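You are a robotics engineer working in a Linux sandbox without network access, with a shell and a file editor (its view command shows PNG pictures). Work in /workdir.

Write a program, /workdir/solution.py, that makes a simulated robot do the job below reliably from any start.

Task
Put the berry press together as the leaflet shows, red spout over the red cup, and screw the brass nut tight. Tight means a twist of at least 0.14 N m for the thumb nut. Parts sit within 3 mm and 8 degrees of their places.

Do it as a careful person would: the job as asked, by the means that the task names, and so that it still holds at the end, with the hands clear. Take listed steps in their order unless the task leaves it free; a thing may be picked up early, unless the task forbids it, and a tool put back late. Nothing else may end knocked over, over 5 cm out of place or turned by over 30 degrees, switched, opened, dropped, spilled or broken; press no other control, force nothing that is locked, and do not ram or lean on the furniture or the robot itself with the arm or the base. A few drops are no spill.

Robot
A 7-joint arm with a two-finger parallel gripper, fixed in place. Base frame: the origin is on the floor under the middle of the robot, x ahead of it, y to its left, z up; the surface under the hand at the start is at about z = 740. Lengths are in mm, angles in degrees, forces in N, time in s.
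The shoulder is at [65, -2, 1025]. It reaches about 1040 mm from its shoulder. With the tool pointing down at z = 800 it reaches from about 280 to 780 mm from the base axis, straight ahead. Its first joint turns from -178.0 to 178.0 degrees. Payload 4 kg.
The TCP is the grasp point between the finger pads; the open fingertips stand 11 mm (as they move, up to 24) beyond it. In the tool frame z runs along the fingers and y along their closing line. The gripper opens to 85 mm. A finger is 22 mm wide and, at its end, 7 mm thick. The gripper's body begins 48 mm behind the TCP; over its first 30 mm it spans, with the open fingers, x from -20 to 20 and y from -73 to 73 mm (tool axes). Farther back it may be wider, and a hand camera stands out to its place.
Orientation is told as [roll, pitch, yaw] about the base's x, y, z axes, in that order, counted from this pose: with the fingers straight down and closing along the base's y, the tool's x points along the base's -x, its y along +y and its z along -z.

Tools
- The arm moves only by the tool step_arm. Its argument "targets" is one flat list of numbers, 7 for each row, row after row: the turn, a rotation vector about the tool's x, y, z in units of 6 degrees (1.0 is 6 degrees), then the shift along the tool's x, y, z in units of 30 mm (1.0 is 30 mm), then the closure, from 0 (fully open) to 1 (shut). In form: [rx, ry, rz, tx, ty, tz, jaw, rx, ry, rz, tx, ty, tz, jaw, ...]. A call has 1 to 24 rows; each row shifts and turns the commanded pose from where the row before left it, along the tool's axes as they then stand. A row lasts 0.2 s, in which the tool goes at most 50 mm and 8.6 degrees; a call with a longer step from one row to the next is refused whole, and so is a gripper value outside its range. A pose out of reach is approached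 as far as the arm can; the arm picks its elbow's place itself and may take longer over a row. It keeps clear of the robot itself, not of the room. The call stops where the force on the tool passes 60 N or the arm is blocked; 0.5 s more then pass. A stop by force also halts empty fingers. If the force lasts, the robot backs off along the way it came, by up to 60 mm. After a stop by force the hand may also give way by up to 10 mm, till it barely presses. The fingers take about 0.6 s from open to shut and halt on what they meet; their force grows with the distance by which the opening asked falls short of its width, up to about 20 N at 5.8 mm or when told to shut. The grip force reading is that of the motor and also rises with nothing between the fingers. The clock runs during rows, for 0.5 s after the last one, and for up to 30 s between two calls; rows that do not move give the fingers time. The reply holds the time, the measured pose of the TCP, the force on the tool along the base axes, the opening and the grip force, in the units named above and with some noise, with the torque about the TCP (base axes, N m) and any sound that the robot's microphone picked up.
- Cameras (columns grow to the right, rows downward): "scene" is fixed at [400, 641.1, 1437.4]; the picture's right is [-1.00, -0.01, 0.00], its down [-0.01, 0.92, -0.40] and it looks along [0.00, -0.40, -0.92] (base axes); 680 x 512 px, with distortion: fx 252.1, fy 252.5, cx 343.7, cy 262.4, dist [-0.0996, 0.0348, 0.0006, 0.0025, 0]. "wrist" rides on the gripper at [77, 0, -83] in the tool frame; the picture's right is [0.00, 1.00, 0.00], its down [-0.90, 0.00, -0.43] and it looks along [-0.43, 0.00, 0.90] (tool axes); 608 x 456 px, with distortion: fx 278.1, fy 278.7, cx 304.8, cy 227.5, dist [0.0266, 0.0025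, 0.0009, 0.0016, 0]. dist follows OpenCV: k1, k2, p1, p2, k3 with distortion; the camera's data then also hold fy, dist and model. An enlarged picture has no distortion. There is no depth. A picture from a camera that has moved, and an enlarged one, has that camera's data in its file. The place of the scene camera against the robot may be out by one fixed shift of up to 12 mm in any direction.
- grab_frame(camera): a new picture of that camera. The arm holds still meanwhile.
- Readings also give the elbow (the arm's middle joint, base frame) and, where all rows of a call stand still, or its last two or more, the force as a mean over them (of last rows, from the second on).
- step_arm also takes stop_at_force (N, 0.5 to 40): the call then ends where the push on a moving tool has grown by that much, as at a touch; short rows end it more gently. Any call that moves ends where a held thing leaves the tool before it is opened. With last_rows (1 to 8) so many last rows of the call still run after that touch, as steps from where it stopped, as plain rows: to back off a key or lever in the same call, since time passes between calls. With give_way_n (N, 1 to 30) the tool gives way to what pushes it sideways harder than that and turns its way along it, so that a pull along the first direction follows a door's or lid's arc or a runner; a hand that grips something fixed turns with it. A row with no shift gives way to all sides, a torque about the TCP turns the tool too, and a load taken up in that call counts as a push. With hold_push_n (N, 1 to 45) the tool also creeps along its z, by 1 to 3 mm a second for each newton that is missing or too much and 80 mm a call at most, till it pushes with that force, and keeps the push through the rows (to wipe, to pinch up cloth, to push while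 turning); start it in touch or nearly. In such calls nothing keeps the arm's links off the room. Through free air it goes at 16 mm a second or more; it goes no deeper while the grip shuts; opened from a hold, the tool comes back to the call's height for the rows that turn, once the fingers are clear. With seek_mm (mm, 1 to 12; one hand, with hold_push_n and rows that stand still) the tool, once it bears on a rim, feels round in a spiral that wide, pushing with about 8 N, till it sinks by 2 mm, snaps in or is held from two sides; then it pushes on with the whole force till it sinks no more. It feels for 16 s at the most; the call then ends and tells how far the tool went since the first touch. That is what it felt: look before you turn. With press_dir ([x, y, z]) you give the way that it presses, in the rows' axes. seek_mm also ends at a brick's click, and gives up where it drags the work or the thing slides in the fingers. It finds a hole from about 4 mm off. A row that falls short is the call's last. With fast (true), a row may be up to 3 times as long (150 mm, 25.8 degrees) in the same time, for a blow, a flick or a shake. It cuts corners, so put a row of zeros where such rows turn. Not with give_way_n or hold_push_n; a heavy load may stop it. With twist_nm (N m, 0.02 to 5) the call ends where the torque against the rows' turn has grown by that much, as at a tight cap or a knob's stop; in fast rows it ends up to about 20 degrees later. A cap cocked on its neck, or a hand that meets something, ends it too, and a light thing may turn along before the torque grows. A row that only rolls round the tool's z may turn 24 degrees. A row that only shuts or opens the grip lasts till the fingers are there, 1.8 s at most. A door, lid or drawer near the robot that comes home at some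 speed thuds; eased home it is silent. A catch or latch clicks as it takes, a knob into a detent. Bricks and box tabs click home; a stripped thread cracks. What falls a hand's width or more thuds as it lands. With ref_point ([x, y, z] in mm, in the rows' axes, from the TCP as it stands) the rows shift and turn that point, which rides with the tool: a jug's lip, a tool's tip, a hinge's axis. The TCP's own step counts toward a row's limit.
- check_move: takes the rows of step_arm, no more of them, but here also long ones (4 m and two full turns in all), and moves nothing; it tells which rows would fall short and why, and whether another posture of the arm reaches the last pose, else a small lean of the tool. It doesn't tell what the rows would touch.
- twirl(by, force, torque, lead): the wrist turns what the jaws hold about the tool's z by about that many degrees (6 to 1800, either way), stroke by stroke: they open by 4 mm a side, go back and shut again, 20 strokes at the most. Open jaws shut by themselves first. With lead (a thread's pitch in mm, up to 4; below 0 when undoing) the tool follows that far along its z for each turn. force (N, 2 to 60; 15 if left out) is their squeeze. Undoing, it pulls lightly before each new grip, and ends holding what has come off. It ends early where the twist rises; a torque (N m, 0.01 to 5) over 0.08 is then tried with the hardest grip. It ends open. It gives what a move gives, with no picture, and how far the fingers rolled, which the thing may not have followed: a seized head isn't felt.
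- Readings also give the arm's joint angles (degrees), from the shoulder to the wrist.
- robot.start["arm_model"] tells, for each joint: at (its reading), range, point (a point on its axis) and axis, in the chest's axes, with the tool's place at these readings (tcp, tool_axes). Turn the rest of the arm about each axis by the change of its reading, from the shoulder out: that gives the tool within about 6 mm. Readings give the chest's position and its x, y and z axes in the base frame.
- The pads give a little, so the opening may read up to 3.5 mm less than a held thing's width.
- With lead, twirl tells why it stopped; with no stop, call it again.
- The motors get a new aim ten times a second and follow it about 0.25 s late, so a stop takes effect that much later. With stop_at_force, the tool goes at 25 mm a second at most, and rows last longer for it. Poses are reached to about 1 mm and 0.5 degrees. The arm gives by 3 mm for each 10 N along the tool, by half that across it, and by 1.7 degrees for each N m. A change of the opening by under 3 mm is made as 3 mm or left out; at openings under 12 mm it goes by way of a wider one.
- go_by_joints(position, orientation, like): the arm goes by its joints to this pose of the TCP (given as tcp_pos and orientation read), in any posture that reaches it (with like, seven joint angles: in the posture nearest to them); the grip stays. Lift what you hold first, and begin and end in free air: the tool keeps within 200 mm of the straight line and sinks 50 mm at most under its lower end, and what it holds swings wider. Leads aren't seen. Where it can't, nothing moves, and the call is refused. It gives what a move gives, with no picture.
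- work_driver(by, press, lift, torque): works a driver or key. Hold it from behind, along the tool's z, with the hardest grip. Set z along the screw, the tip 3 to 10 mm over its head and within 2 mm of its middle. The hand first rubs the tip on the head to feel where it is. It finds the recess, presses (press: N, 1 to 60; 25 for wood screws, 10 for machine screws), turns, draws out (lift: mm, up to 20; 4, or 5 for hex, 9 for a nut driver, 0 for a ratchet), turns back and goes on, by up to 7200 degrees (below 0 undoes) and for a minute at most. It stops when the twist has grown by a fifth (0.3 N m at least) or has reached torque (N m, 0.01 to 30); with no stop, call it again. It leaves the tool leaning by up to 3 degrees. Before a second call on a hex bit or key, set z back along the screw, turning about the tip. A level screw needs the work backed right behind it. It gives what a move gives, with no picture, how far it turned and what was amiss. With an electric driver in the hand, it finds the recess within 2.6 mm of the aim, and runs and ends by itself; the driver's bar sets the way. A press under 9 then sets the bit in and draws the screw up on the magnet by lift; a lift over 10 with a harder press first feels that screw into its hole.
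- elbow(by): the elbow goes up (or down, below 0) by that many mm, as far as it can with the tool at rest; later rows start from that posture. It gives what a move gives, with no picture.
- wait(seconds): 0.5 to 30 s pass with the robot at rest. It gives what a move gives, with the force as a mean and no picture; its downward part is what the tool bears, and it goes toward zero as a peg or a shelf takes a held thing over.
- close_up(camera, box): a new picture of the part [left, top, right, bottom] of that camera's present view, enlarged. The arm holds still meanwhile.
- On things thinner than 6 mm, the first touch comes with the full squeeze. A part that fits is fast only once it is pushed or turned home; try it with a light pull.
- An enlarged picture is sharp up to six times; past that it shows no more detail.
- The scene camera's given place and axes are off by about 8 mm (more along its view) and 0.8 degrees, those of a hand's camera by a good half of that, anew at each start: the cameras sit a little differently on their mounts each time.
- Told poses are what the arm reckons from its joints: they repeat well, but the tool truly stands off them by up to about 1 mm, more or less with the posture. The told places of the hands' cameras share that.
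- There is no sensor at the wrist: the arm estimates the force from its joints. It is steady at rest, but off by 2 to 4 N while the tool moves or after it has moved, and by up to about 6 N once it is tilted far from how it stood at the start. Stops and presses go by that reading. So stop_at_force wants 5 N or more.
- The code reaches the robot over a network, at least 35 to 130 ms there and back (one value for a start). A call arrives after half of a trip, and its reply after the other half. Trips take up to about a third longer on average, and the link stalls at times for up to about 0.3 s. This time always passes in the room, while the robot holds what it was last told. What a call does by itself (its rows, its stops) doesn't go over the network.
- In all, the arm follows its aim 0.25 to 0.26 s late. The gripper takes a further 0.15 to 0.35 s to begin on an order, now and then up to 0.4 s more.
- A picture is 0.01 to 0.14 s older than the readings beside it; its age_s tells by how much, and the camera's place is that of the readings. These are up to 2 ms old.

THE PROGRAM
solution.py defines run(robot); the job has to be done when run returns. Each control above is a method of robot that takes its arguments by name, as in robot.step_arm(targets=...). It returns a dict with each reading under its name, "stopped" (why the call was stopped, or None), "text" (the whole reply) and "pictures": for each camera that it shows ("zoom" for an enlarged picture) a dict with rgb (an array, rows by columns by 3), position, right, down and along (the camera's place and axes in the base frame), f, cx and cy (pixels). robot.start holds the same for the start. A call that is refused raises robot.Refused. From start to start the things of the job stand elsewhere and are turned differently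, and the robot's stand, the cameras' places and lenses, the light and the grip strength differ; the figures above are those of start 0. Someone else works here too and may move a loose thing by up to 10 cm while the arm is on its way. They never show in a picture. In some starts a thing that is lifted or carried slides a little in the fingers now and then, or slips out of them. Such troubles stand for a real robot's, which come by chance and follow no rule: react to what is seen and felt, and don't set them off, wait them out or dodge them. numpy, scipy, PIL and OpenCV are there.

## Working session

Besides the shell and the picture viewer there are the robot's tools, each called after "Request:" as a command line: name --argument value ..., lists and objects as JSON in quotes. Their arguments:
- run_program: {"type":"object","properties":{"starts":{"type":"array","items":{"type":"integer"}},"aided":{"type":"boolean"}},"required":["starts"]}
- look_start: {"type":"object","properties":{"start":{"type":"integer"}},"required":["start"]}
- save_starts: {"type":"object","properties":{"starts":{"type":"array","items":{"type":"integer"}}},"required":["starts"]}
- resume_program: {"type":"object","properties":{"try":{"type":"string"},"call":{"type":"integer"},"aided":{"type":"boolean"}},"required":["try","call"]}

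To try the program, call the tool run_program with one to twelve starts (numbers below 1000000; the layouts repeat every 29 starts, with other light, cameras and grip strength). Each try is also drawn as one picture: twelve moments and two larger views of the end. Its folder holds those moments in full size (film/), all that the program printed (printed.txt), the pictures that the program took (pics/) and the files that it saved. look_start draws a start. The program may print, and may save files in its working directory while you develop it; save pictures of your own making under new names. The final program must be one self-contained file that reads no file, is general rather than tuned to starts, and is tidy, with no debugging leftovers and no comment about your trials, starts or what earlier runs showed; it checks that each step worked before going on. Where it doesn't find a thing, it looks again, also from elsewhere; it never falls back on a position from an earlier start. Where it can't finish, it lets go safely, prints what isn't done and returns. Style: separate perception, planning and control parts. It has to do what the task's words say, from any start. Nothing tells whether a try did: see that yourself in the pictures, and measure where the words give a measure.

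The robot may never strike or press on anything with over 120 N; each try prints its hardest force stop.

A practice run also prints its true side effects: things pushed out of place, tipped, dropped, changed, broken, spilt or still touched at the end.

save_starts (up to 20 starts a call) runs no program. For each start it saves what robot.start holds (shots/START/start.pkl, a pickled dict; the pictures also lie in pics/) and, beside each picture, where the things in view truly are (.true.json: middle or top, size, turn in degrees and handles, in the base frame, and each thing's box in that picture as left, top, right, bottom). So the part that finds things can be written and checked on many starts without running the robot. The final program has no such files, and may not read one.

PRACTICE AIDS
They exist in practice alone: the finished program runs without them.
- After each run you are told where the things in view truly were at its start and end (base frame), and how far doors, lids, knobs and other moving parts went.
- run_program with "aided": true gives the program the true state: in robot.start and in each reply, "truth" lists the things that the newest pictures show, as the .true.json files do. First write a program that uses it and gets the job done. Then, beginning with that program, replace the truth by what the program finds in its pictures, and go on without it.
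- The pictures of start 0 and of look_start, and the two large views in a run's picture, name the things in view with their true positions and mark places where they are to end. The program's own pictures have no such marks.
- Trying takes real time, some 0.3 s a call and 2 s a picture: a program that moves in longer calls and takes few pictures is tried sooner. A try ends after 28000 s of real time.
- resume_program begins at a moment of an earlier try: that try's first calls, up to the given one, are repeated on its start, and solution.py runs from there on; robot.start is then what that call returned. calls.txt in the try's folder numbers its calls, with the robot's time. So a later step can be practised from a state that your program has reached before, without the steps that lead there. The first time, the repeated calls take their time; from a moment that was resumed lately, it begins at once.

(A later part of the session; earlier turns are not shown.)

```bash
cd /workdir && cat src/00_head.py src/10_mesh.py src/15_shapes.py src/17_parts.py
```

```text
"""Assembles the berry press in the leaflet's order and tightens its thumb nut.

The file has five parts: geometry (frames and the shapes of the parts), perception (finding and
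measuring the parts in pictures), planning (reach, clearance, choice of grips), control (moving
the arm and the gripper) and the job itself. Lengths are in mm, angles in degrees.
"""
import itertools
from contextlib import suppress
from dataclasses import dataclass, replace
from functools import cache, cached_property

import cv2
import numpy as np
from scipy import ndimage
from scipy.optimize import least_squares
from scipy.spatial import cKDTree
from scipy.spatial.transform import Rotation

# ======================================================================================
# Geometry
# ======================================================================================

X, Y, Z = np.eye(3)
TOOL_DOWN = np.diag([-1.0, 1.0, -1.0])


def unit(v):
    return v / np.maximum(np.linalg.norm(v, axis=-1, keepdims=True), 1e-9)


def wrap(angle, period=360.0):
    return (angle + period / 2) % period - period / 2


def frame(position=(0, 0, 0), axes=None):
    pose = np.eye(4)
    pose[:3, 3] = position
    if axes is not None:
        pose[:3, :3] = axes
    return pose


def shift(x=0.0, y=0.0, z=0.0):
    return frame((x, y, z))


def turn(axis, angle):
    return frame(axes=Rotation.from_rotvec(np.asarray(axis, float) * angle, degrees=True).as_matrix())


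def twist(vector):
    """The pose for three shifts followed by a rotation vector."""
    return frame(vector[:3], Rotation.from_rotvec(vector[3:], degrees=True).as_matrix())


def untwist(pose):
    return np.r_[pose[:3, 3], Rotation.from_matrix(pose[:3, :3]).as_rotvec(degrees=True)]


def inverse(pose):
    return frame(-pose[:3, :3].T @ pose[:3, 3], pose[:3, :3].T)


def apply(pose, points):
    return np.asarray(points, float) @ pose[:3, :3].T + pose[:3, 3]


def bearing(vector):
    return float(np.degrees(np.arctan2(vector[1], vector[0])))


def heading(angle):
    return np.array([np.cos(np.radians(angle)), np.sin(np.radians(angle)), 0.0])


def angle_between(a, b):
    return float(np.degrees(np.arccos(np.clip(unit(a) @ unit(b), -1, 1))))


def tilt(pose):
    return angle_between(pose[:3, 2], Z)


def aligned(pose, direction, pivot=(0, 0, 0)):
    """The pose turned the least about its own point `pivot` so that its z is `direction`."""
    axis = unit(np.cross(pose[:3, 2], direction))
    centre = frame(apply(pose, pivot))
    return centre @ turn(axis, angle_between(pose[:3, 2], direction)) @ inverse(centre) @ pose


def between(a, b, share):
    rotation = untwist(inverse(a) @ b)[3:]
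    return frame(a[:3, 3] + share * (b[:3, 3] - a[:3, 3]), (a @ turn(rotation, share))[:3, :3])


def separation(a, b):
    """Distance and angle between two poses."""
    step = untwist(inverse(a) @ b)
    return float(np.linalg.norm(step[:3])), float(np.linalg.norm(step[3:]))



def tool_pose(reading):
    spin = Rotation.from_euler("xyz", reading["orientation"], degrees=True)
    return frame(reading["tcp_pos"], spin.as_matrix() @ TOOL_DOWN)

class Mesh:
    """Quadrilaterals with a colour each, and the edges between them that a picture may show."""

    FIELDS = ("faces", "normals", "colours", "edges", "sides", "creased")

    def __init__(self, *arrays):
        self.faces, self.normals, self.colours, self.edges, self.sides, self.creased = arrays

    def __add__(self, other):
        return Mesh(*(np.concatenate([getattr(self, f), getattr(other, f)]) for f in self.FIELDS))

    def at(self, pose):
        spin = pose[:3, :3].T
        return Mesh(apply(pose, self.faces), self.normals @ spin, self.colours,
                    apply(pose, self.edges), self.sides @ spin, self.creased)

    def blank(self):
        """The same surface, hiding what is behind it but with no edges to look for."""
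        return Mesh(self.faces, self.normals, self.colours, self.edges[:0], self.sides[:0], self.creased[:0])

    def scatter(self, spacing):
        """Points spread evenly over the surface, with the index of the face of each."""
        a, b, c, d = self.faces.transpose(1, 0, 2)
        area = np.linalg.norm(np.cross(c - a, d - b), axis=1) / 2
        rng = np.random.default_rng(0)
        index = rng.choice(len(area), int(6 * area.sum() / spacing ** 2) + 50, p=area / area.sum())
        u, v = rng.random((2, len(index), 1))
        points = (a[index] * (1 - u) + b[index] * u) * (1 - v) + (d[index] * (1 - u) + c[index] * u) * v
        keep = np.unique(np.floor(points / spacing), axis=0, return_index=True)[1]
        return points[keep], index[keep]


def loft(loops, colours):
    """The surface through closed loops that run anticlockwise and rise along its outside."""
    loops = np.asarray(loops, float)
    following = np.roll(loops, -1, axis=1)
    faces = np.stack([loops[:-1], following[:-1], following[1:], loops[1:]], axis=2)
    normals = unit(np.cross(faces[:, :, 2] - faces[:, :, 0], faces[:, :, 3] - faces[:, :, 1]))
    paint = np.broadcast_to(np.reshape(colours, (-1, 1)), faces.shape[:2])
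    edges = np.concatenate([faces[1:, :, :2].reshape(-1, 2, 3), faces[:, :, ::3].reshape(-1, 2, 3)])
    sides = np.concatenate([np.stack([normals[:-1], normals[1:]], axis=2).reshape(-1, 2, 3),
                            np.stack([np.roll(normals, 1, axis=1), normals], axis=2).reshape(-1, 2, 3)])
    creased = np.sum(sides[:, 0] * sides[:, 1], axis=1) < np.cos(np.radians(35))
    repainted = (paint[:-1] != paint[1:]).ravel()
    creased[:len(repainted)] |= repainted
    return Mesh(faces.reshape(-1, 4, 3), normals.reshape(-1, 3), paint.ravel(), edges, sides, creased)


def circle(radius, z, count=48):
    return np.array([radius * heading(a) + z * Z for a in np.arange(count) * 360 / count])


def lathe(profile, colours, count=48):
    return loft([circle(radius, z, count) for radius, z in profile], colours)


def rectangle(x, y, z):
    return np.array([[x, y, z], [-x, y, z], [-x, -y, z], [x, -y, z]], float)


def rounded(x, y, radius, z):
    corners = rectangle(x - radius, y - radius, z)
    return np.array([corner + radius * heading(90 * i + a) for i, corner in enumerate(corners)
                     for a in np.linspace(0, 90, 7)])


def box(low, high, colour):
    x, y, z = (np.array(high, float) - low) / 2
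    loops = [rectangle(0, 0, -z), rectangle(x, y, -z), rectangle(x, y, z), rectangle(0, 0, z)]
    return loft(loops, colour).at(frame((np.array(high, float) + low) / 2))


def pipe(path, radius, colour):
    """A round pipe along (x, z) points, shut at its far end."""
    points = np.array([[x, 0, z] for x, z in path], float)
    rings = [apply(aligned(frame(p), way), circle(radius, 0, 16))
             for p, way in zip(points, unit(np.gradient(points, axis=0)))]
    return loft(rings + [np.tile(points[-1], (16, 1))], colour)


GREEN, RED, CREAM, DARK, BRASS, BIRCH, WOOD, STEEL, CLEAR, GAUZE = range(10)
RING_X = 90.0
ROD_TOP = 227.5
CAMERA = np.array([77.0, 0, -83])


def rod_shape(bottom):
    return lathe([(4, bottom), (4, ROD_TOP - 2.5), (2.9, ROD_TOP), (0, ROD_TOP)], STEEL, 24)


def foot_shape():
    """Origin under the rod, x towards the juice ring, the key on the -y side."""
    plate = loft([rounded(128, 62, 30, 0), rounded(128, 62, 30, 13), rounded(126, 60, 28, 15),
                  rounded(0, 0, 0, 15)], GREEN)
    ring = lathe([(29, 14), (29, 20), (27, 20), (27, 14)], GREEN, 32)
    column = lathe([(46, 14), (46, 15), (31, 29), (29, 39), (31, 64), (40, 79), (40, 92), (38, 94), (0, 94)], GREEN)
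    key = loft([rectangle(6.5, 4, 76.5), rectangle(6.5, 4, 87), rectangle(5, 2.5, 90), rectangle(0, 0, 90)], BRASS)
    return plate + ring.at(shift(RING_X)) + ring.at(shift(-RING_X)) + column + rod_shape(93) + key.at(shift(y=-43))


def cup_shape(colour):
    return lathe([(0, 0), (24.5, 0), (28, 58), (26.3, 58), (22.4, 3), (0, 3)], colour)


def bowl_shape():
    """The red spout points along x."""
    body = lathe([(4.6, 16), (4.6, 12), (41, 12), (41, 0), (46, 0), (46, 16), (46, 66), (43.6, 66), (42.4, 16), (4.6, 16),
                  (4.6, 12)], [CREAM] * 5 + [CLEAR] * 3 + [CREAM] * 2)
    return body + pipe([(44, 25), (74, 21), (84, 11)], 6, RED) + pipe([(-44, 30), (-75, 22), (-83, 13)], 9, CREAM)


def sieve_shape():
    return lathe([(4.7, 3), (4.7, 0), (19.5, 0), (20.5, 3), (40, 40), (42, 40), (42, 68), (39.4, 68), (39.4, 40),
                  (18.8, 3), (4.7, 3), (4.7, 0)], [RED] * 3 + [GAUZE] + [RED] * 4 + [GAUZE] + [RED] * 2)


def square_shape():
    """The auger's driving end, in the auger's frame."""
    return loft([rectangle(7, 7, 93), rectangle(7, 7, 106), rectangle(5.8, 5.8, 108), rectangle(0, 0, 108)], STEEL)


def auger_shape():
    """Only what looks the same from all sides has edges."""
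    core = lathe([(0, 0), (10.5, 0), (26, 43), (11, 56), (11, 94), (0, 94)], DARK, 40)
    flight = lathe([(11, 4), (15, 6), (28, 36), (25, 39)], DARK, 24).blank()
    return core + flight + square_shape().blank() + lathe([(4.5, 108.1), (4.4, 108.1), (4.4, 108)], STEEL, 24)


def hopper_shape():
    funnel = lathe([(34, 8), (34, 0), (38, 0), (38.6, 5), (57, 30.6), (53.4, 30.6), (34, 8), (34, 0)], CREAM)
    return funnel + lathe([(11.4, 9.5), (11.4, 0), (16, 0), (16, 9.5), (11.4, 9.5), (11.4, 0)], CREAM, 32)


def crank_shape():
    """Origin under the socket, the arm along x."""
    socket = loft([rectangle(s, s, z) for s, z in ((7.3, 16), (7.3, 0), (12.9, 0), (12.9, 16), (7.3, 16), (7.3, 0))], STEEL)
    knob = lathe([(5, 5), (11.8, 22), (11.8, 39), (10.6, 43), (7, 45), (0, 45)], WOOD, 24)
    return socket + box((12, -8, 0), (93, 8, 5), STEEL) + knob.at(shift(84.7))


def nut_shape():
    return lathe([(4.2, 19), (4.2, 0), (9.2, 0), (9.2, 6), (14.7, 6), (14.7, 16.9), (13.5, 19), (4.2, 19), (4.2, 0)], BRASS, 32)


def board_shape():
    """The drying board with its peg."""
    return box((-55, -30, 0), (55, 30, 12), BIRCH) + lathe([(3, 11), (3, 47), (0, 47)], BIRCH, 12).at(shift(-22))


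def fingertip_reach(opening):
    """How far the fingertips stand beyond the TCP; they swing outward as they shut."""
    return float(np.sqrt(57.5 ** 2 - (opening / 2 - 5.5) ** 2)) - 33.0


def hand_shape(opening):
    """The gripper, its camera and the wrist, in the tool frame."""
    tip, y = fingertip_reach(opening), opening / 2
    knuckle = np.array([0, 55 + opening * 0.085, -64 - opening * 0.275])
    finger = box((-11, y, tip - 38), (11, y + 7.5, tip), DARK) + box((-8, y + 7, tip - 45), (8, y + 14, tip - 4), DARK)
    for start, end, width in (((0, y + 8, tip - 42), (0, y + 26, tip - 51), 14), ((0, y + 26, tip - 51), knuckle, 14),
                              ((0, y + 8, tip - 44), (0, 13, -78), 20)):
        way = np.array(end, float) - start
        link = box((-width, -6, -5), (width, 6, np.linalg.norm(way) + 5), DARK)
        finger += link.at(frame(start) @ turn(X, -np.degrees(np.arctan2(way[1], way[2]))))
    palm = loft([rectangle(30, 42, -90), rectangle(20, 40, -78), rectangle(16, 26, -48), rectangle(0, 0, -48)], DARK)
    wrist = lathe([(47, -360), (47, -150), (39, -125), (39, -80), (0, -80)], DARK, 12)
    fittings = box((-60, -20, -120), (-36, 20, -72), DARK) + box((38, -47, -175), (82, 47, -125), DARK)
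    camera = box((-17, -17, -32), (17, 17, -1), DARK).at(frame(CAMERA) @ turn(Y, -25.5))
    return finger + finger.at(turn(Z, 180)) + palm + wrist + fittings, camera



class Part:
    """A kind of thing: its shape and the ways it can rest on the table."""

    def __init__(self, name, mesh, is_round, lies=()):
        self.name, self.mesh, self.is_round = name, mesh, is_round
        self.points, self.point_faces = mesh.scatter(3.0)
        self.middle = (self.points.min(axis=0) + self.points.max(axis=0)) / 2
        self.radius = np.linalg.norm(self.points - self.middle, axis=1).max()
        self.rests = []
        for lie in (np.eye(4), *lies):
            lie = lie @ frame(-self.middle)
            lie = shift(z=-apply(lie, self.points)[:, 2].min()) @ lie
            yaws = [0] if is_round and abs(lie[2, 2]) > 0.99 else range(0, 360, 15)
            self.rests += [turn(Z, yaw) @ lie for yaw in yaws]


FOOT = Part("foot", foot_shape(), False)
BOARD = Part("drying board", board_shape(), False)
PULP_CUP = Part("pulp cup", cup_shape(CREAM), True)
JUICE_CUP = Part("juice cup", cup_shape(RED), True)
BOWL = Part("bowl", bowl_shape(), False)
SIEVE = Part("sieve", sieve_shape(), True)
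AUGER = Part("auger", auger_shape(), True, [turn(Y, 67), turn(Y, 109)])
HOPPER = Part("hopper", hopper_shape(), True)
CRANK = Part("crank", crank_shape(), False)
NUT = Part("nut", nut_shape(), True)
ROD = Part("rod", rod_shape(ROD_TOP - 25), True)
SQUARE = Part("auger's square", square_shape(), False)
CUPS = (PULP_CUP, JUICE_CUP)
```

```bash
cd /workdir && cat src/20_view.py src/25_fit.py src/30_calibrate.py
```

```text
# ======================================================================================
# Perception
# ======================================================================================

TINT_OF = np.array([GREEN, RED, CREAM, DARK, BRASS, BIRCH, -1, CREAM, CREAM, -1])


def ramp(value, zero, one):
    return np.clip((value - zero) / (one - zero), 0, 1)


def tint_maps(rgb):
    """How well each pixel matches the colours GREEN to WOOD, from 0 to 1; WOOD is the table top's."""
    r, g, b = np.log(cv2.GaussianBlur(rgb.astype(np.float32), (0, 0), 0.8) + 8).transpose(2, 0, 1)
    warm, yellow = r - g, g - b
    woody = (np.abs(warm - 0.3) < 0.12) & (np.abs(yellow - 0.38) < 0.2)
    wood = [np.median(v[woody]) if woody.mean() > 0.1 else usual for v, usual in ((warm, 0.26), (yellow, 0.32), (g, 4.5))]
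    share = (warm * wood[0] + yellow * wood[1]) / (wood[0] ** 2 + wood[1] ** 2)
    stray = np.hypot(warm - share * wood[0], yellow - share * wood[1])
    light = g - wood[2]
    grey = ramp(share, 0.65, 0.45) * ramp(share, -0.6, -0.4) * ramp(stray, 0.2, 0.13)
    return np.dstack([ramp(warm, -0.08, -0.18) * ramp(yellow, 0.6, 0.45) * ramp(yellow, -0.1, 0),
                      ramp(warm - 0.6 * yellow, 0.22, 0.38),
                      grey * ramp(light, -0.35, 0.15),
                      grey * ramp(light, 0.25, -0.1),
                      ramp(yellow - warm, 0.2, 0.36) * ramp(warm, -0.1, 0.05),
                      ramp(share, 0.35, 0.55) * ramp(stray, 0.2, 0.14) * ramp(light, 0.2, 0.45),
                      ramp(share, 0.4, 0.6) * ramp(share, 2.1, 1.8) * ramp(stray, 0.15, 0.1)]).astype(np.float32)


class View:
    """A picture with its camera; a hand camera's told pose is corrected by the shared `mount`.

    `screens` are meshes that may hide what is looked for, the robot's own hand first."""

    def __init__(self, picture, mount, screens=()):
        self.rgb = np.asarray(picture["rgb"])
        self.size = np.array(self.rgb.shape[1::-1])
        self.focal = np.array([picture["f"], picture.get("fy", picture["f"])], float)
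        self.centre = np.array([picture["cx"], picture["cy"]], float)
        self.distortion = np.array(picture.get("dist", np.zeros(5)), float)
        axes = np.array([picture[key] for key in ("right", "down", "along")], float).T
        self.told = frame(picture["position"], Rotation.from_matrix(axes).as_matrix())
        self.mount, self.screens, self.edge_fields = mount, list(screens), {}
        self.smooth = np.sqrt(cv2.GaussianBlur(self.rgb.astype(np.float32), (0, 0), 0.8) + 8) * 16

    @property
    def pose(self):
        return self.told @ self.mount

    @cached_property
    def tints(self):
        return tint_maps(self.rgb)

    @cached_property
    def unscreened(self):
        """1 where the picture isn't covered by the robot's own hand."""
        return 1 - self.silhouette(self.screens[:1], 5)

    def edge_field(self, blur):
        """Edge strength times (cos, sin) of twice the edge's direction, spread over about `blur` pixels."""
        level = round(2 * np.log2(max(blur, 0.7)))
        if level not in self.edge_fields:
            dx, dy = (cv2.Sobel(self.smooth, cv2.CV_32F, *order, scale=0.125) for order in ((1, 0), (0, 1)))
            xx, xy, yy = (dx * dx).sum(axis=2), (dx * dy).sum(axis=2), (dy * dy).sum(axis=2)
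            field = np.dstack([xx - yy, 2 * xy]) / (xx + yy + 30)[..., None]
            self.edge_fields[level] = cv2.GaussianBlur(field, (0, 0), 2 ** (level / 2))
        return self.edge_fields[level]

    def silhouette(self, meshes, margin):
        """1 where the meshes lie in the picture, grown by `margin` pixels."""
        mask = np.zeros(self.rgb.shape[:2], np.uint8)
        for mesh in meshes:
            ahead = apply(inverse(self.pose), mesh.faces)[..., 2].min(axis=1) > 10
            for corners in self.project(mesh.faces[ahead]):
                cv2.fillConvexPoly(mask, corners.round().astype(np.int32), 1)
        return cv2.dilate(mask, np.ones((2 * margin + 1,) * 2, np.uint8)).astype(np.float32)

    def project(self, points, pose=None):
        local = apply(inverse(self.pose if pose is None else pose), points)
        x, y = np.moveaxis(np.clip(local[..., :2] / np.maximum(local[..., 2:], 1.0), -2, 2), -1, 0)
        k1, k2, p1, p2, _ = self.distortion
        r2 = x * x + y * y
        gain = 1 + k1 * r2 + k2 * r2 * r2
        bent = [x * gain + 2 * p1 * x * y + p2 * (r2 + 2 * x * x), y * gain + 2 * p2 * x * y + p1 * (r2 + 2 * y * y)]
        return np.stack(bent, axis=-1) * self.focal + self.centre

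    def rays(self, pixels):
        """The directions of these pixels in the camera's own frame."""
        matrix = np.array([[self.focal[0], 0, self.centre[0]], [0, self.focal[1], self.centre[1]], [0, 0, 1]])
        flat = cv2.undistortPoints(np.asarray(pixels, float).reshape(-1, 1, 2), matrix, self.distortion)[:, 0]
        return unit(np.c_[flat, np.ones(len(flat))])

    def on_level(self, pixels, z):
        """Where the rays through these pixels reach the height z."""
        rays = self.rays(pixels) @ self.pose[:3, :3].T
        return self.pose[:3, 3] + rays * ((z - self.pose[2, 3]) / np.minimum(rays[:, 2:], -1e-3))

    def contains(self, pixels, margin=2):
        return np.all((pixels >= margin) & (pixels < self.size - 1 - margin), axis=-1)

    def scale(self, point):
        """Pixels per mm at a point."""
        return self.focal[0] / max((point - self.pose[:3, 3]) @ self.pose[:3, 2], 1.0)

    def sample(self, image, pixels, border=cv2.BORDER_REPLICATE):
        grid = pixels.astype(np.float32).reshape(len(pixels), -1, 2)
        values = cv2.remap(image, grid, None, cv2.INTER_LINEAR, borderMode=border)
        return values.reshape(pixels.shape[:-1] + image.shape[2:])


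def hidden(points, eye, meshes):
    """Which points lie behind an opaque face of the meshes, seen from the eye."""
    rays = (points - eye).astype(np.float32)
    result = np.zeros(len(points), bool)
    for mesh in meshes:
        corners = mesh.faces - eye
        depth = np.sum(corners[:, 0] * mesh.normals, axis=1)
        front = (depth < 0) & (mesh.colours != CLEAR)
        corners, depth = corners[front], depth[front].astype(np.float32)
        walls = np.cross(corners, np.roll(corners, -1, axis=1)).astype(np.float32)
        behind = rays @ mesh.normals[front].T.astype(np.float32) < depth - 0.3
        for k in range(4):
            behind &= rays @ walls[:, k].T <= 0
        result |= behind.any(axis=1)
    return result


def visible_edges(mesh, pose, view, count=500):
    """Points on the creases and outlines that the view shows, and their directions (own frame)."""
    eye = view.pose[:3, 3]
    own_eye = apply(inverse(pose), eye)
    facing = np.einsum("ijk,ik->ij", mesh.sides, own_eye - mesh.edges.mean(axis=1)) > 0
    edges = mesh.edges[(facing[:, 0] != facing[:, 1]) | (mesh.creased & facing.any(axis=1))]
    way = edges[:, 1] - edges[:, 0]
    ends = view.project(apply(pose, edges))
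    lengths = np.linalg.norm(ends[:, 1] - ends[:, 0], axis=1) * view.contains(ends, -view.size[0] / 3).any(axis=1)
    marks = np.r_[0, np.cumsum(lengths)]
    spots = np.linspace(0, marks[-1], min(count, int(marks[-1] / 2)) + 2)[1:-1]
    index = np.searchsorted(marks, spots) - 1
    points = edges[index, 0] + way[index] * ((spots - marks[index]) / lengths[index])[:, None]
    world = apply(pose, points)
    keep = view.contains(view.project(world), 4) & ~hidden(points, own_eye, [mesh]) & ~hidden(world, eye, view.screens)
    return points[keep], unit(way[index])[keep]


def edge_normals(view, pose, points, ways):
    pixels = view.project(apply(pose, points))
    along = unit(view.project(apply(pose, points + 0.2 * ways)) - pixels)
    return pixels, along[:, ::-1] * (1, -1)


def edge_profile(view, pixels, normals, reach):
    """The strength of the edges that cross each normal, from -reach to reach pixels."""
    steps = np.arange(-reach - 1, reach + 2)[None, :, None]
    along = normals[:, None, ::-1] * (1, -1)
    line = pixels[:, None] + steps * normals[:, None]
    colours = sum(view.sample(view.smooth, line + k * along) for k in (-3, -1.5, 0, 1.5, 3)) / 5
    return np.linalg.norm(colours[:, 2:] - colours[:, :-2], axis=2) / 2


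def edge_candidates(view, pixels, normals, reach, count=4):
    """Offsets along each normal of its strongest edges, and their weights from 0 to 1."""
    strength = edge_profile(view, pixels, normals, int(reach) + 2)
    left, middle, right = strength[:, :-2], strength[:, 1:-1], strength[:, 2:]
    peaks = np.where((middle > left) & (middle >= right) & (middle > 1.5), middle, 0)
    offsets = np.arange(middle.shape[1]) - middle.shape[1] // 2 \
        + 0.5 * (left - right) / np.minimum(left - 2 * middle + right, -1e-6)
    best = np.argsort(-peaks, axis=1)[:, :count]
    peaks = np.take_along_axis(peaks, best, axis=1)
    return np.take_along_axis(offsets, best, axis=1), peaks / (peaks + 6)


@dataclass
class Fit:
    pose: np.ndarray
    score: float
    colour: float = 1.0

    @property
    def quality(self):
        return self.score * self.colour ** 0.25


def edge_merits(mesh, pose, views, anchor):
    """A function that rates steps (shifts and turns in the frame `anchor`) by the edges they land on."""
    tracks = []
    for view in views:
        points, ways = visible_edges(mesh, pose, view, 260)
        if len(points):
            normals = edge_normals(view, pose, points, ways)[1]
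            double = np.c_[normals[:, 0] ** 2 - normals[:, 1] ** 2, 2 * normals[:, 0] * normals[:, 1]]
            tracks.append((view, apply(inverse(anchor) @ pose, points), double))

    def merits(steps, blur):
        spins = Rotation.from_rotvec(steps[:, 3:], degrees=True).as_matrix()
        merit = np.zeros(len(steps))
        for view, points, double in tracks:
            pixels = view.project(apply(anchor, points @ spins.transpose(0, 2, 1) + steps[:, None, :3]))
            response = view.sample(view.edge_field(blur * view.scale(anchor[:3, 3])), pixels)
            merit += np.sum(response * double, axis=(1, 2)) / max(len(points), 100)
        return merit
    return merits


def glance(mesh, pose, views):
    """A quick rating of a pose that may be a few mm out."""
    steps = np.random.default_rng(1).normal(size=(400, 6)) * (2.5, 2.5, 2.5, 0, 0, 0)
    return edge_merits(mesh, pose, views, frame(apply(pose, mesh.faces).mean(axis=(0, 1))))(steps, 1.0).max()


def search_poses(mesh, pose, views, anchor, spread):
    """A few distinct poses that lay the mesh's edges on the pictures' edges.

    The pose is varied in the frame `anchor`, by about `spread` (three shifts, three turns)."""
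    rng, merits = np.random.default_rng(1), edge_merits(mesh, pose, views, anchor)
    leaders, width = np.zeros((1, 6)), spread
    for blur in max(spread[:3].max(), 1.5) * np.array([0.45, 0.3, 0.18, 0.1]):
        steps = np.vstack([leaders, leaders[rng.integers(len(leaders), size=800)] + rng.normal(size=(800, 6)) * width])
        leaders, width = steps[np.argsort(-merits(steps, blur))[:25]], width * 0.45
    distinct = []
    for step in leaders:
        if len(distinct) < 2 and all(np.max(np.abs(step - other) / (spread + 1e-6)) > 0.3 for other in distinct):
            distinct.append(step)
    return [anchor @ twist(step) @ inverse(anchor) @ pose for step in distinct]


def match_edges(view, pose, points, ways, tolerance):
    """For each edge point: pixel, normal, offset in pixels to the likeliest picture edge, and weight."""
    pixels, normals = edge_normals(view, pose, points, ways)
    sigma = max(tolerance * view.scale(pose[:3, 3]), 0.9)
    offsets, weights = edge_candidates(view, pixels, normals, 2.5 * sigma)
    weights = weights * np.exp(-0.5 * (offsets / sigma) ** 2)
    return pixels, normals, offsets[np.arange(len(offsets)), weights.argmax(axis=1)], weights.max(axis=1)


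def edge_score(mesh, pose, tracks):
    """The share of the mesh's edges that the pictures show; its outline counts most, as glare can hide the rest."""
    found, worth = [], []
    for view, points, ways in tracks:
        pixels, normals, _, weights = match_edges(view, pose, points, ways, 0.45)
        body = view.silhouette([mesh.at(pose)], 0)
        found.append(np.minimum(weights / 0.45, 1))
        worth.append(1 - 0.65 * view.sample(body, pixels + 3 * normals) * view.sample(body, pixels - 3 * normals))
    return float(np.average(np.concatenate(found), weights=np.concatenate(worth)))


def refine_pose(mesh, pose, views, anchor, spread):
    """Least-squares fit of the mesh's edges to those of the pictures."""
    nudges = [anchor @ twist(0.01 * row) @ inverse(anchor) for row in np.eye(6)]
    stiffness, tracks = np.diag(0.3 / np.maximum(spread, 1e-4) ** 2), []
    for count, tolerance in enumerate((1.2, 0.9, 0.7, 0.5, 0.4, 0.3, 0.3)):
        if count % 3 == 0:
            tracks = [(view, *visible_edges(mesh, pose, view)) for view in views]
            tracks = [track for track in tracks if len(track[1]) > 20]
        if not tracks:
            return Fit(pose, 0.0)
        matrix, vector = stiffness.copy(), np.zeros(6)
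        for view, points, ways in tracks:
            pixels, normals, offsets, weights = match_edges(view, pose, points, ways, tolerance)
            slopes = np.array([np.sum((view.project(apply(nudge @ pose, points)) - pixels) * normals, axis=1) / 0.01
                               for nudge in nudges])
            matrix += (slopes * weights) @ slopes.T
            vector += (slopes * weights) @ offsets
        pose = anchor @ twist(np.linalg.solve(matrix, vector)) @ inverse(anchor) @ pose
    return Fit(pose, edge_score(mesh, pose, tracks))


def fit_pose(mesh, pose, views, anchor, spread):
    starts = [pose] + search_poses(mesh, pose, views, anchor, spread)
    return max((refine_pose(mesh, start, views, anchor, spread) for start in starts), key=lambda fit: fit.score)



def ray_gaps(mount, first, second, rays, other_rays):
    """By how many pixels' worth pairs of rays miss each other, and whether they meet at a fair range."""
    a, b = first.told @ mount, second.told @ mount
    rays, other_rays, baseline = rays @ a[:3, :3].T, other_rays @ b[:3, :3].T, (b - a)[:3, 3]
    normals = np.cross(rays, other_rays)
    spread = np.linalg.norm(normals, axis=1) + 1e-9
    ranges = np.array([np.sum(np.cross(baseline, r) * normals, axis=1) / spread ** 2 for r in (rays, other_rays)])
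    gaps = normals @ baseline / spread / (0.4 + 0.0008 * np.linalg.norm(ranges, axis=0))
    return gaps, (spread > 0.05) & np.all((ranges > 150) & (ranges < 1200), axis=0)


def calibrate(views):
    """The correction to the hand camera's told pose under which the features of the views agree best."""
    detector, features, pairs = cv2.SIFT_create(1500, contrastThreshold=0.015), [], []
    for view in views:
        spots, looks = detector.detectAndCompute(cv2.cvtColor(view.rgb, cv2.COLOR_RGB2GRAY), None)
        features.append((view, view.rays(np.array([spot.pt for spot in spots]) - 0.25), looks))
    for (first, rays, looks), (second, other_rays, other_looks) in itertools.combinations(features, 2):
        matches = np.array([(best.queryIdx, best.trainIdx) for best, next_best in
                            cv2.BFMatcher().knnMatch(looks, other_looks, k=2)
                            if best.distance < 0.75 * next_best.distance], int).reshape(-1, 2)
        rays, other_rays = rays[matches[:, 0]], other_rays[matches[:, 1]]
        gaps, fair = ray_gaps(np.eye(4), first, second, rays, other_rays)
        fair &= np.abs(gaps) < 25
        pairs.append((first, second, rays[fair], other_rays[fair]))

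    def misfit(vector):
        return np.concatenate([ray_gaps(twist(vector), *pair)[0] for pair in pairs] + [vector / (5, 5, 10, 0.6, 0.6, 0.6)])

    vector = np.zeros(6)
    for tolerance in (5, 2, 1, 0.5):
        vector = least_squares(misfit, vector, loss="cauchy", f_scale=tolerance).x
    return twist(vector)
```

```bash
cd /workdir && cat src/32_detect.py src/40_reach.py
```

```text
SURE, LIKELY, DOUBTFUL = 0.78, 0.55, 0.4


class Volume:
    """The colours that the views see through each cell of the space over the table."""

    CELL, LAYER = 4.0, 10.0

    def __init__(self, views, centre, half_width, layers=13):
        line = np.arange(-half_width, half_width, self.CELL)
        x, y = np.meshgrid(centre[0] + line, centre[1] + line)
        self.ground = np.dstack([x, y, np.full_like(x, centre[2])])
        self.tints = np.zeros((layers, *x.shape, BIRCH + 1), np.float32)
        self.seen = np.zeros((layers, *x.shape, 1), np.float32)
        for view in views:
            image = np.dstack([view.tints[..., :BIRCH + 1], np.ones_like(view.unscreened)]) * view.unscreened[..., None]
            for layer in range(layers):
                values = view.sample(image, view.project(self.ground + (layer + 0.5) * self.LAYER * Z), cv2.BORDER_CONSTANT)
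                self.tints[layer] += values[..., :-1]
                self.seen[layer] += values[..., -1:]
        self.tints /= np.maximum(self.seen, min(len(views), 2))

    def response(self, points, tint):
        """The mean of a colour at the points, for each place on the table that they might be moved to."""
        cells = np.round(points[:, :2] / self.CELL).astype(int)
        layers = np.clip(points[:, 2] // self.LAYER, 0, len(self.tints) - 1).astype(int)
        reach, total = np.abs(cells).max(), 0
        for layer in np.unique(layers):
            kernel = np.zeros((2 * reach + 1,) * 2, np.float32)
            np.add.at(kernel, tuple((cells[layers == layer, ::-1] + reach).T), 1 / len(points))
            total += cv2.filter2D(self.tints[layer, ..., tint], -1, kernel, borderType=cv2.BORDER_CONSTANT)
        return total

    def candidates(self, part, count):
        """The likeliest poses of a part: its colours must fill its shape and end at its outline."""
        best, choice = np.full(self.ground.shape[:2], -1.0), np.zeros(self.ground.shape[:2], int)
        tints = TINT_OF[part.mesh.colours[part.point_faces]]
        weights = {tint: np.sqrt(np.sum(tints == tint)) for tint in set(tints) - {-1}}
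        main = max(weights, key=weights.get)
        for index, rest in enumerate(part.rests):
            points = apply(rest, part.points)
            shown = part.mesh.normals[part.point_faces] @ rest[2, :3] > -0.3
            merit = sum(weight * self.response(points[shown & (tints == tint)], tint) for tint, weight in weights.items())
            merit = merit / sum(weights.values()) - 1.3 * self.response(surroundings(points), main)
            choice[merit > best] = index
            best = np.maximum(best, merit)
        peaks = np.argwhere((best == cv2.dilate(best, np.ones((9, 9), np.uint8))) & (best > 0.05))
        peaks = sorted(map(tuple, peaks), key=lambda cell: -best[cell])[:count]
        return [frame(self.ground[cell]) @ part.rests[choice[cell]] for cell in peaks]


def surroundings(points):
    """Points on a belt round a shape, a little clear of it as seen from above."""
    belt = (points[:, None] + 10 * circle(1, 0, 8)).reshape(-1, 3)
    return belt[cKDTree(points[:, :2]).query(belt[:, :2])[0] > 7]


def colour_match(part, pose, views):
    """How well the colours of the part's visible surface agree with the pictures, from 0 to 1."""
    every = max(len(part.points) // 500, 1)
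    own, faces = part.points[::every], part.point_faces[::every]
    points, tints, found = apply(pose, own), TINT_OF[part.mesh.colours[faces]], {}
    for view in views:
        eye, pixels = view.pose[:3, 3], view.project(points)
        own_eye = apply(inverse(pose), eye)
        shown = (np.sum(unit(own_eye - own) * part.mesh.normals[faces], axis=1) > 0.2) & view.contains(pixels) & (tints >= 0)
        shown[shown] = ~hidden(own[shown], own_eye, [part.mesh]) & ~hidden(points[shown], eye, view.screens)
        for tint in set(tints[shown]):
            found.setdefault(tint, []).extend(view.sample(view.tints[..., tint], pixels[shown & (tints == tint)]))
    weights = [np.sqrt(len(values)) for values in found.values()]
    return float(np.average([np.mean(values) for values in found.values()], weights=weights)) if found else 0.0


def best_views(views, point, count):
    """The views that show a point largest, well inside the picture and clear of the hand."""
    def worth(view):
        pixel = view.project(point[None])
        return view.scale(point) * view.contains(pixel, 25)[0] * view.sample(view.unscreened, pixel).item() \
            * (unit(point - view.pose[:3, 3]) @ view.pose[:3, 2]) ** 2
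    return sorted((view for view in views if worth(view) > 0), key=worth, reverse=True)[:count]


def measure(part, pose, views, slack, lean=0.0, spin=0.0, pivot=None):
    """Fits a part whose pose may be out by `slack` mm, `lean` degrees of tilt and `spin` of yaw."""
    slack = np.broadcast_to(slack, 3)
    anchor = frame(apply(pose, part.middle) if pivot is None else pivot, pose[:3, :3] if part.is_round and lean else None)
    spread = np.r_[slack, lean, lean, 0 if part.is_round and (lean or abs(pose[2, 2]) > 0.99) else spin]
    fit = fit_pose(part.mesh, pose, views, anchor, spread)
    if part is BOWL and spin > 2:
        turned = [refine_pose(part.mesh, fit.pose @ turn(Z, yaw), views, anchor, spread) for yaw in (-12, -7, -3, 3, 7, 12)]
        fit = max([fit] + turned, key=lambda fit: fit.score)
    fit.colour = colour_match(part, fit.pose, views)
    return fit


def detect(part, volume, views, count):
    """Fits at the places where the part may be, the best first."""
    fits = []
    for pose in volume.candidates(part, count):
        near = best_views(views, apply(pose, part.middle), 4)
        if near:
            fit = measure(part, pose, near, (3, 3, 6), spin=6)
            fit.score *= 1 - 0.08 * (min(len(views), 4) - len(near))
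            fits.append(fit)
    return sorted(fits, key=lambda fit: -fit.quality)


def carve(views, known, centre, half_width):
    """Points on whatever else stands on the table: where hardly any view sees the top or a known mesh."""
    line, heights = np.arange(-half_width, half_width, 6.0), np.arange(6, 290, 8.0)
    cells = np.stack(np.meshgrid(heights, line, line, indexing="ij")[::-1], axis=-1) + centre
    votes = 0
    for view in views:
        bare = np.maximum(view.tints[..., WOOD], view.silhouette(known, 3))
        image = np.dstack([1 - bare, np.ones_like(bare)]) * view.unscreened[..., None]
        votes += view.sample(image, view.project(cells), cv2.BORDER_CONSTANT)
    possible = votes[..., 0] >= 0.75 * votes[..., 1]
    solid = ndimage.binary_opening(possible & (votes[..., 1] > 1.5), np.ones((2, 2, 2)))
    solid = ndimage.binary_propagation(solid & (heights < 25)[:, None, None], mask=solid)
    solid = ndimage.binary_propagation(solid, np.ones((3, 1, 1)), mask=possible)
    return cells[solid & ~ndimage.binary_erosion(solid)]


def orientations(part, pose):
    """Poses about the same middle for all the ways in which the part might lie or lean."""
    spins = part.rests if not part.is_round else [np.eye(4), turn(Y, 180)] + [
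        turn(Z, yaw) @ turn(Y, slope) for slope in (25, 45, 67, 90, 112) for yaw in range(0, 360, 30)]
    return [frame(apply(pose, part.middle), spin[:3, :3]) @ frame(-part.middle) for spin in spins]


def identify(part, pose, views):
    """Fits a part that is near `pose` but may be turned in any way."""
    expected = measure(part, pose, views, 4, lean=4, spin=5)
    if expected.quality > SURE:
        return expected
    guesses = sorted(orientations(part, pose), key=lambda guess: -glance(part.mesh, guess, views))
    other = max((measure(part, guess, views, 3, lean=8, spin=8) for guess in guesses[:5]), key=lambda fit: fit.quality)
    other = max(other, measure(part, other.pose, views, 1.5, lean=3, spin=3), key=lambda fit: fit.quality)
    return other if other.quality > expected.quality + 0.04 else expected


def follow_in_hand(part, pose, view, pinch):
    """Fits a part that may have slid or swung about the point where it is pinched."""
    fit = measure(part, pose, [view], 1.5, lean=3, spin=3, pivot=pinch)
    if fit.quality < SURE:
        fit = max(fit, measure(part, pose, [view], 5, lean=10, spin=8, pivot=pinch), key=lambda fit: fit.quality)
    return fit


# ======================================================================================
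# Planning
# ======================================================================================

def hand(facing, lean=0.0, side=0.0):
    """A downward tool with its camera towards the bearing `facing`, leaning back from there by `lean`."""
    return turn(Z, facing + 180) @ frame(axes=TOOL_DOWN) @ turn(X, side) @ turn(Y, lean)


def at_height(pose, z):
    return shift(z=z - pose[2, 3]) @ pose


class Kinematics:
    """The arm's reach, with its elbow up and its wrist unwound."""

    MARGINS = np.array([15, 8, 0, 14, 40, 6, 20])

    def __init__(self, start):
        model = start["arm_model"]
        chest = frame(start["chest position"], np.array(start["chest axes"], float).T)
        self.rest = np.array(model["at"], float)
        self.limits = np.array(model["range"], float)
        self.points = apply(chest, model["point"])
        self.axes = unit(np.array(model["axis"], float) @ chest[:3, :3].T)
        self.tool = tool_pose(start)
        self.column = frame(self.points[0] * (1, 1, 0))

    def forward(self, joints):
        """The tool's pose, and a point on and the direction of each joint's axis."""
        spins = Rotation.from_rotvec(self.axes * np.radians(joints - self.rest)[:, None]).as_matrix()
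        pose, points, axes = np.eye(4), [], []
        for point, axis, spin in zip(self.points, self.axes, spins):
            points.append(apply(pose, point))
            axes.append(pose[:3, :3] @ axis)
            pose = pose @ frame(point - spin @ point, spin)
        return pose @ self.tool, np.array(points), np.array(axes)

    def posture(self, tool):
        """Joint angles that reach the pose with some travel to spare, or None."""
        joints = np.array([self.bearing(tool @ shift(z=-300)), 30, 0, 70, 0, 60, 0], float)
        spin = Rotation.from_matrix((inverse(self.forward(joints)[0]) @ tool)[:3, :3]).as_quat()
        joints[6] = -wrap(2 * np.degrees(np.arctan2(spin[2], spin[3])))
        low, high = self.limits[:, 0] + self.MARGINS, self.limits[:, 1] - self.MARGINS
        for _ in range(30):
            pose, points, axes = self.forward(joints)
            error = np.r_[(tool - pose)[:3, 3], 300 * Rotation.from_matrix((tool @ inverse(pose))[:3, :3]).as_rotvec()]
            if np.linalg.norm(error) < 0.5:
                return joints
            slopes = np.vstack([np.cross(axes, pose[:3, 3] - points).T, 300 * axes.T])
            slopes[:, 2] *= 0.1
            step = slopes.T @ np.linalg.solve(slopes @ slopes.T + 50 * np.eye(6), error)
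            joints = np.clip(joints + np.degrees(step) * min(1, 0.5 / np.abs(step).max()), low, high)
        return None

    def bearing(self, pose):
        return bearing((pose - self.column)[:3, 3])

    def radius(self, pose):
        return float(np.linalg.norm((pose - self.column)[:2, 3]))

    def polar(self, angle, radius, z):
        return self.column @ turn(Z, angle) @ shift(radius, 0, z)

    def overhead(self, pose, z):
        """The pose raised to at least z, and drawn in towards the arm's column as far as reach demands."""
        raised = at_height(pose, max(z, pose[2, 3]))
        drawn = (frame(-pull * heading(self.bearing(pose))) @ raised for pull in range(0, 200, 25))
        return next((pose for pose in drawn if self.posture(pose) is not None), raised)

    def sweep(self, start, goal):
        """Poses that lead round the arm's column to the goal without winding up the wrist."""
        def describe(pose):
            spin = untwist(inverse(hand(self.bearing(pose), 25)) @ pose)[3:]
            return np.r_[self.bearing(pose), self.radius(pose), pose[2, 3], spin]
        count = 2 + int(max(separation(start, goal)[0] / 35, np.linalg.norm((describe(goal) - describe(start))[3:]) / 7))
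        return [self.overhead(self.polar(*way[:3]) @ hand(0, 25) @ turn(way[3:], 1), way[2])
                for way in np.linspace(describe(start), describe(goal), count)[1:-1]] + [goal]

    def strain(self, tool):
        """A cheap estimate of how awkward a pose is; infinite where it is out of the question."""
        turned = angle_between((tool[:3, 0] + 0.5 * tool[:3, 2]) * (1, 1, 0), heading(self.bearing(tool)))
        wrist = apply(tool, (0, 0, -310)) - self.points[1]
        stretch, aside = np.linalg.norm(wrist), np.linalg.norm(wrist[:2])
        if tool[2, 2] > 0.15 or stretch > 732 or aside < 230:
            return np.inf
        return 2 * (turned / 90) ** 2 + max(stretch - 690, 0) / 12 + max(320 - aside, 0) / 20
```

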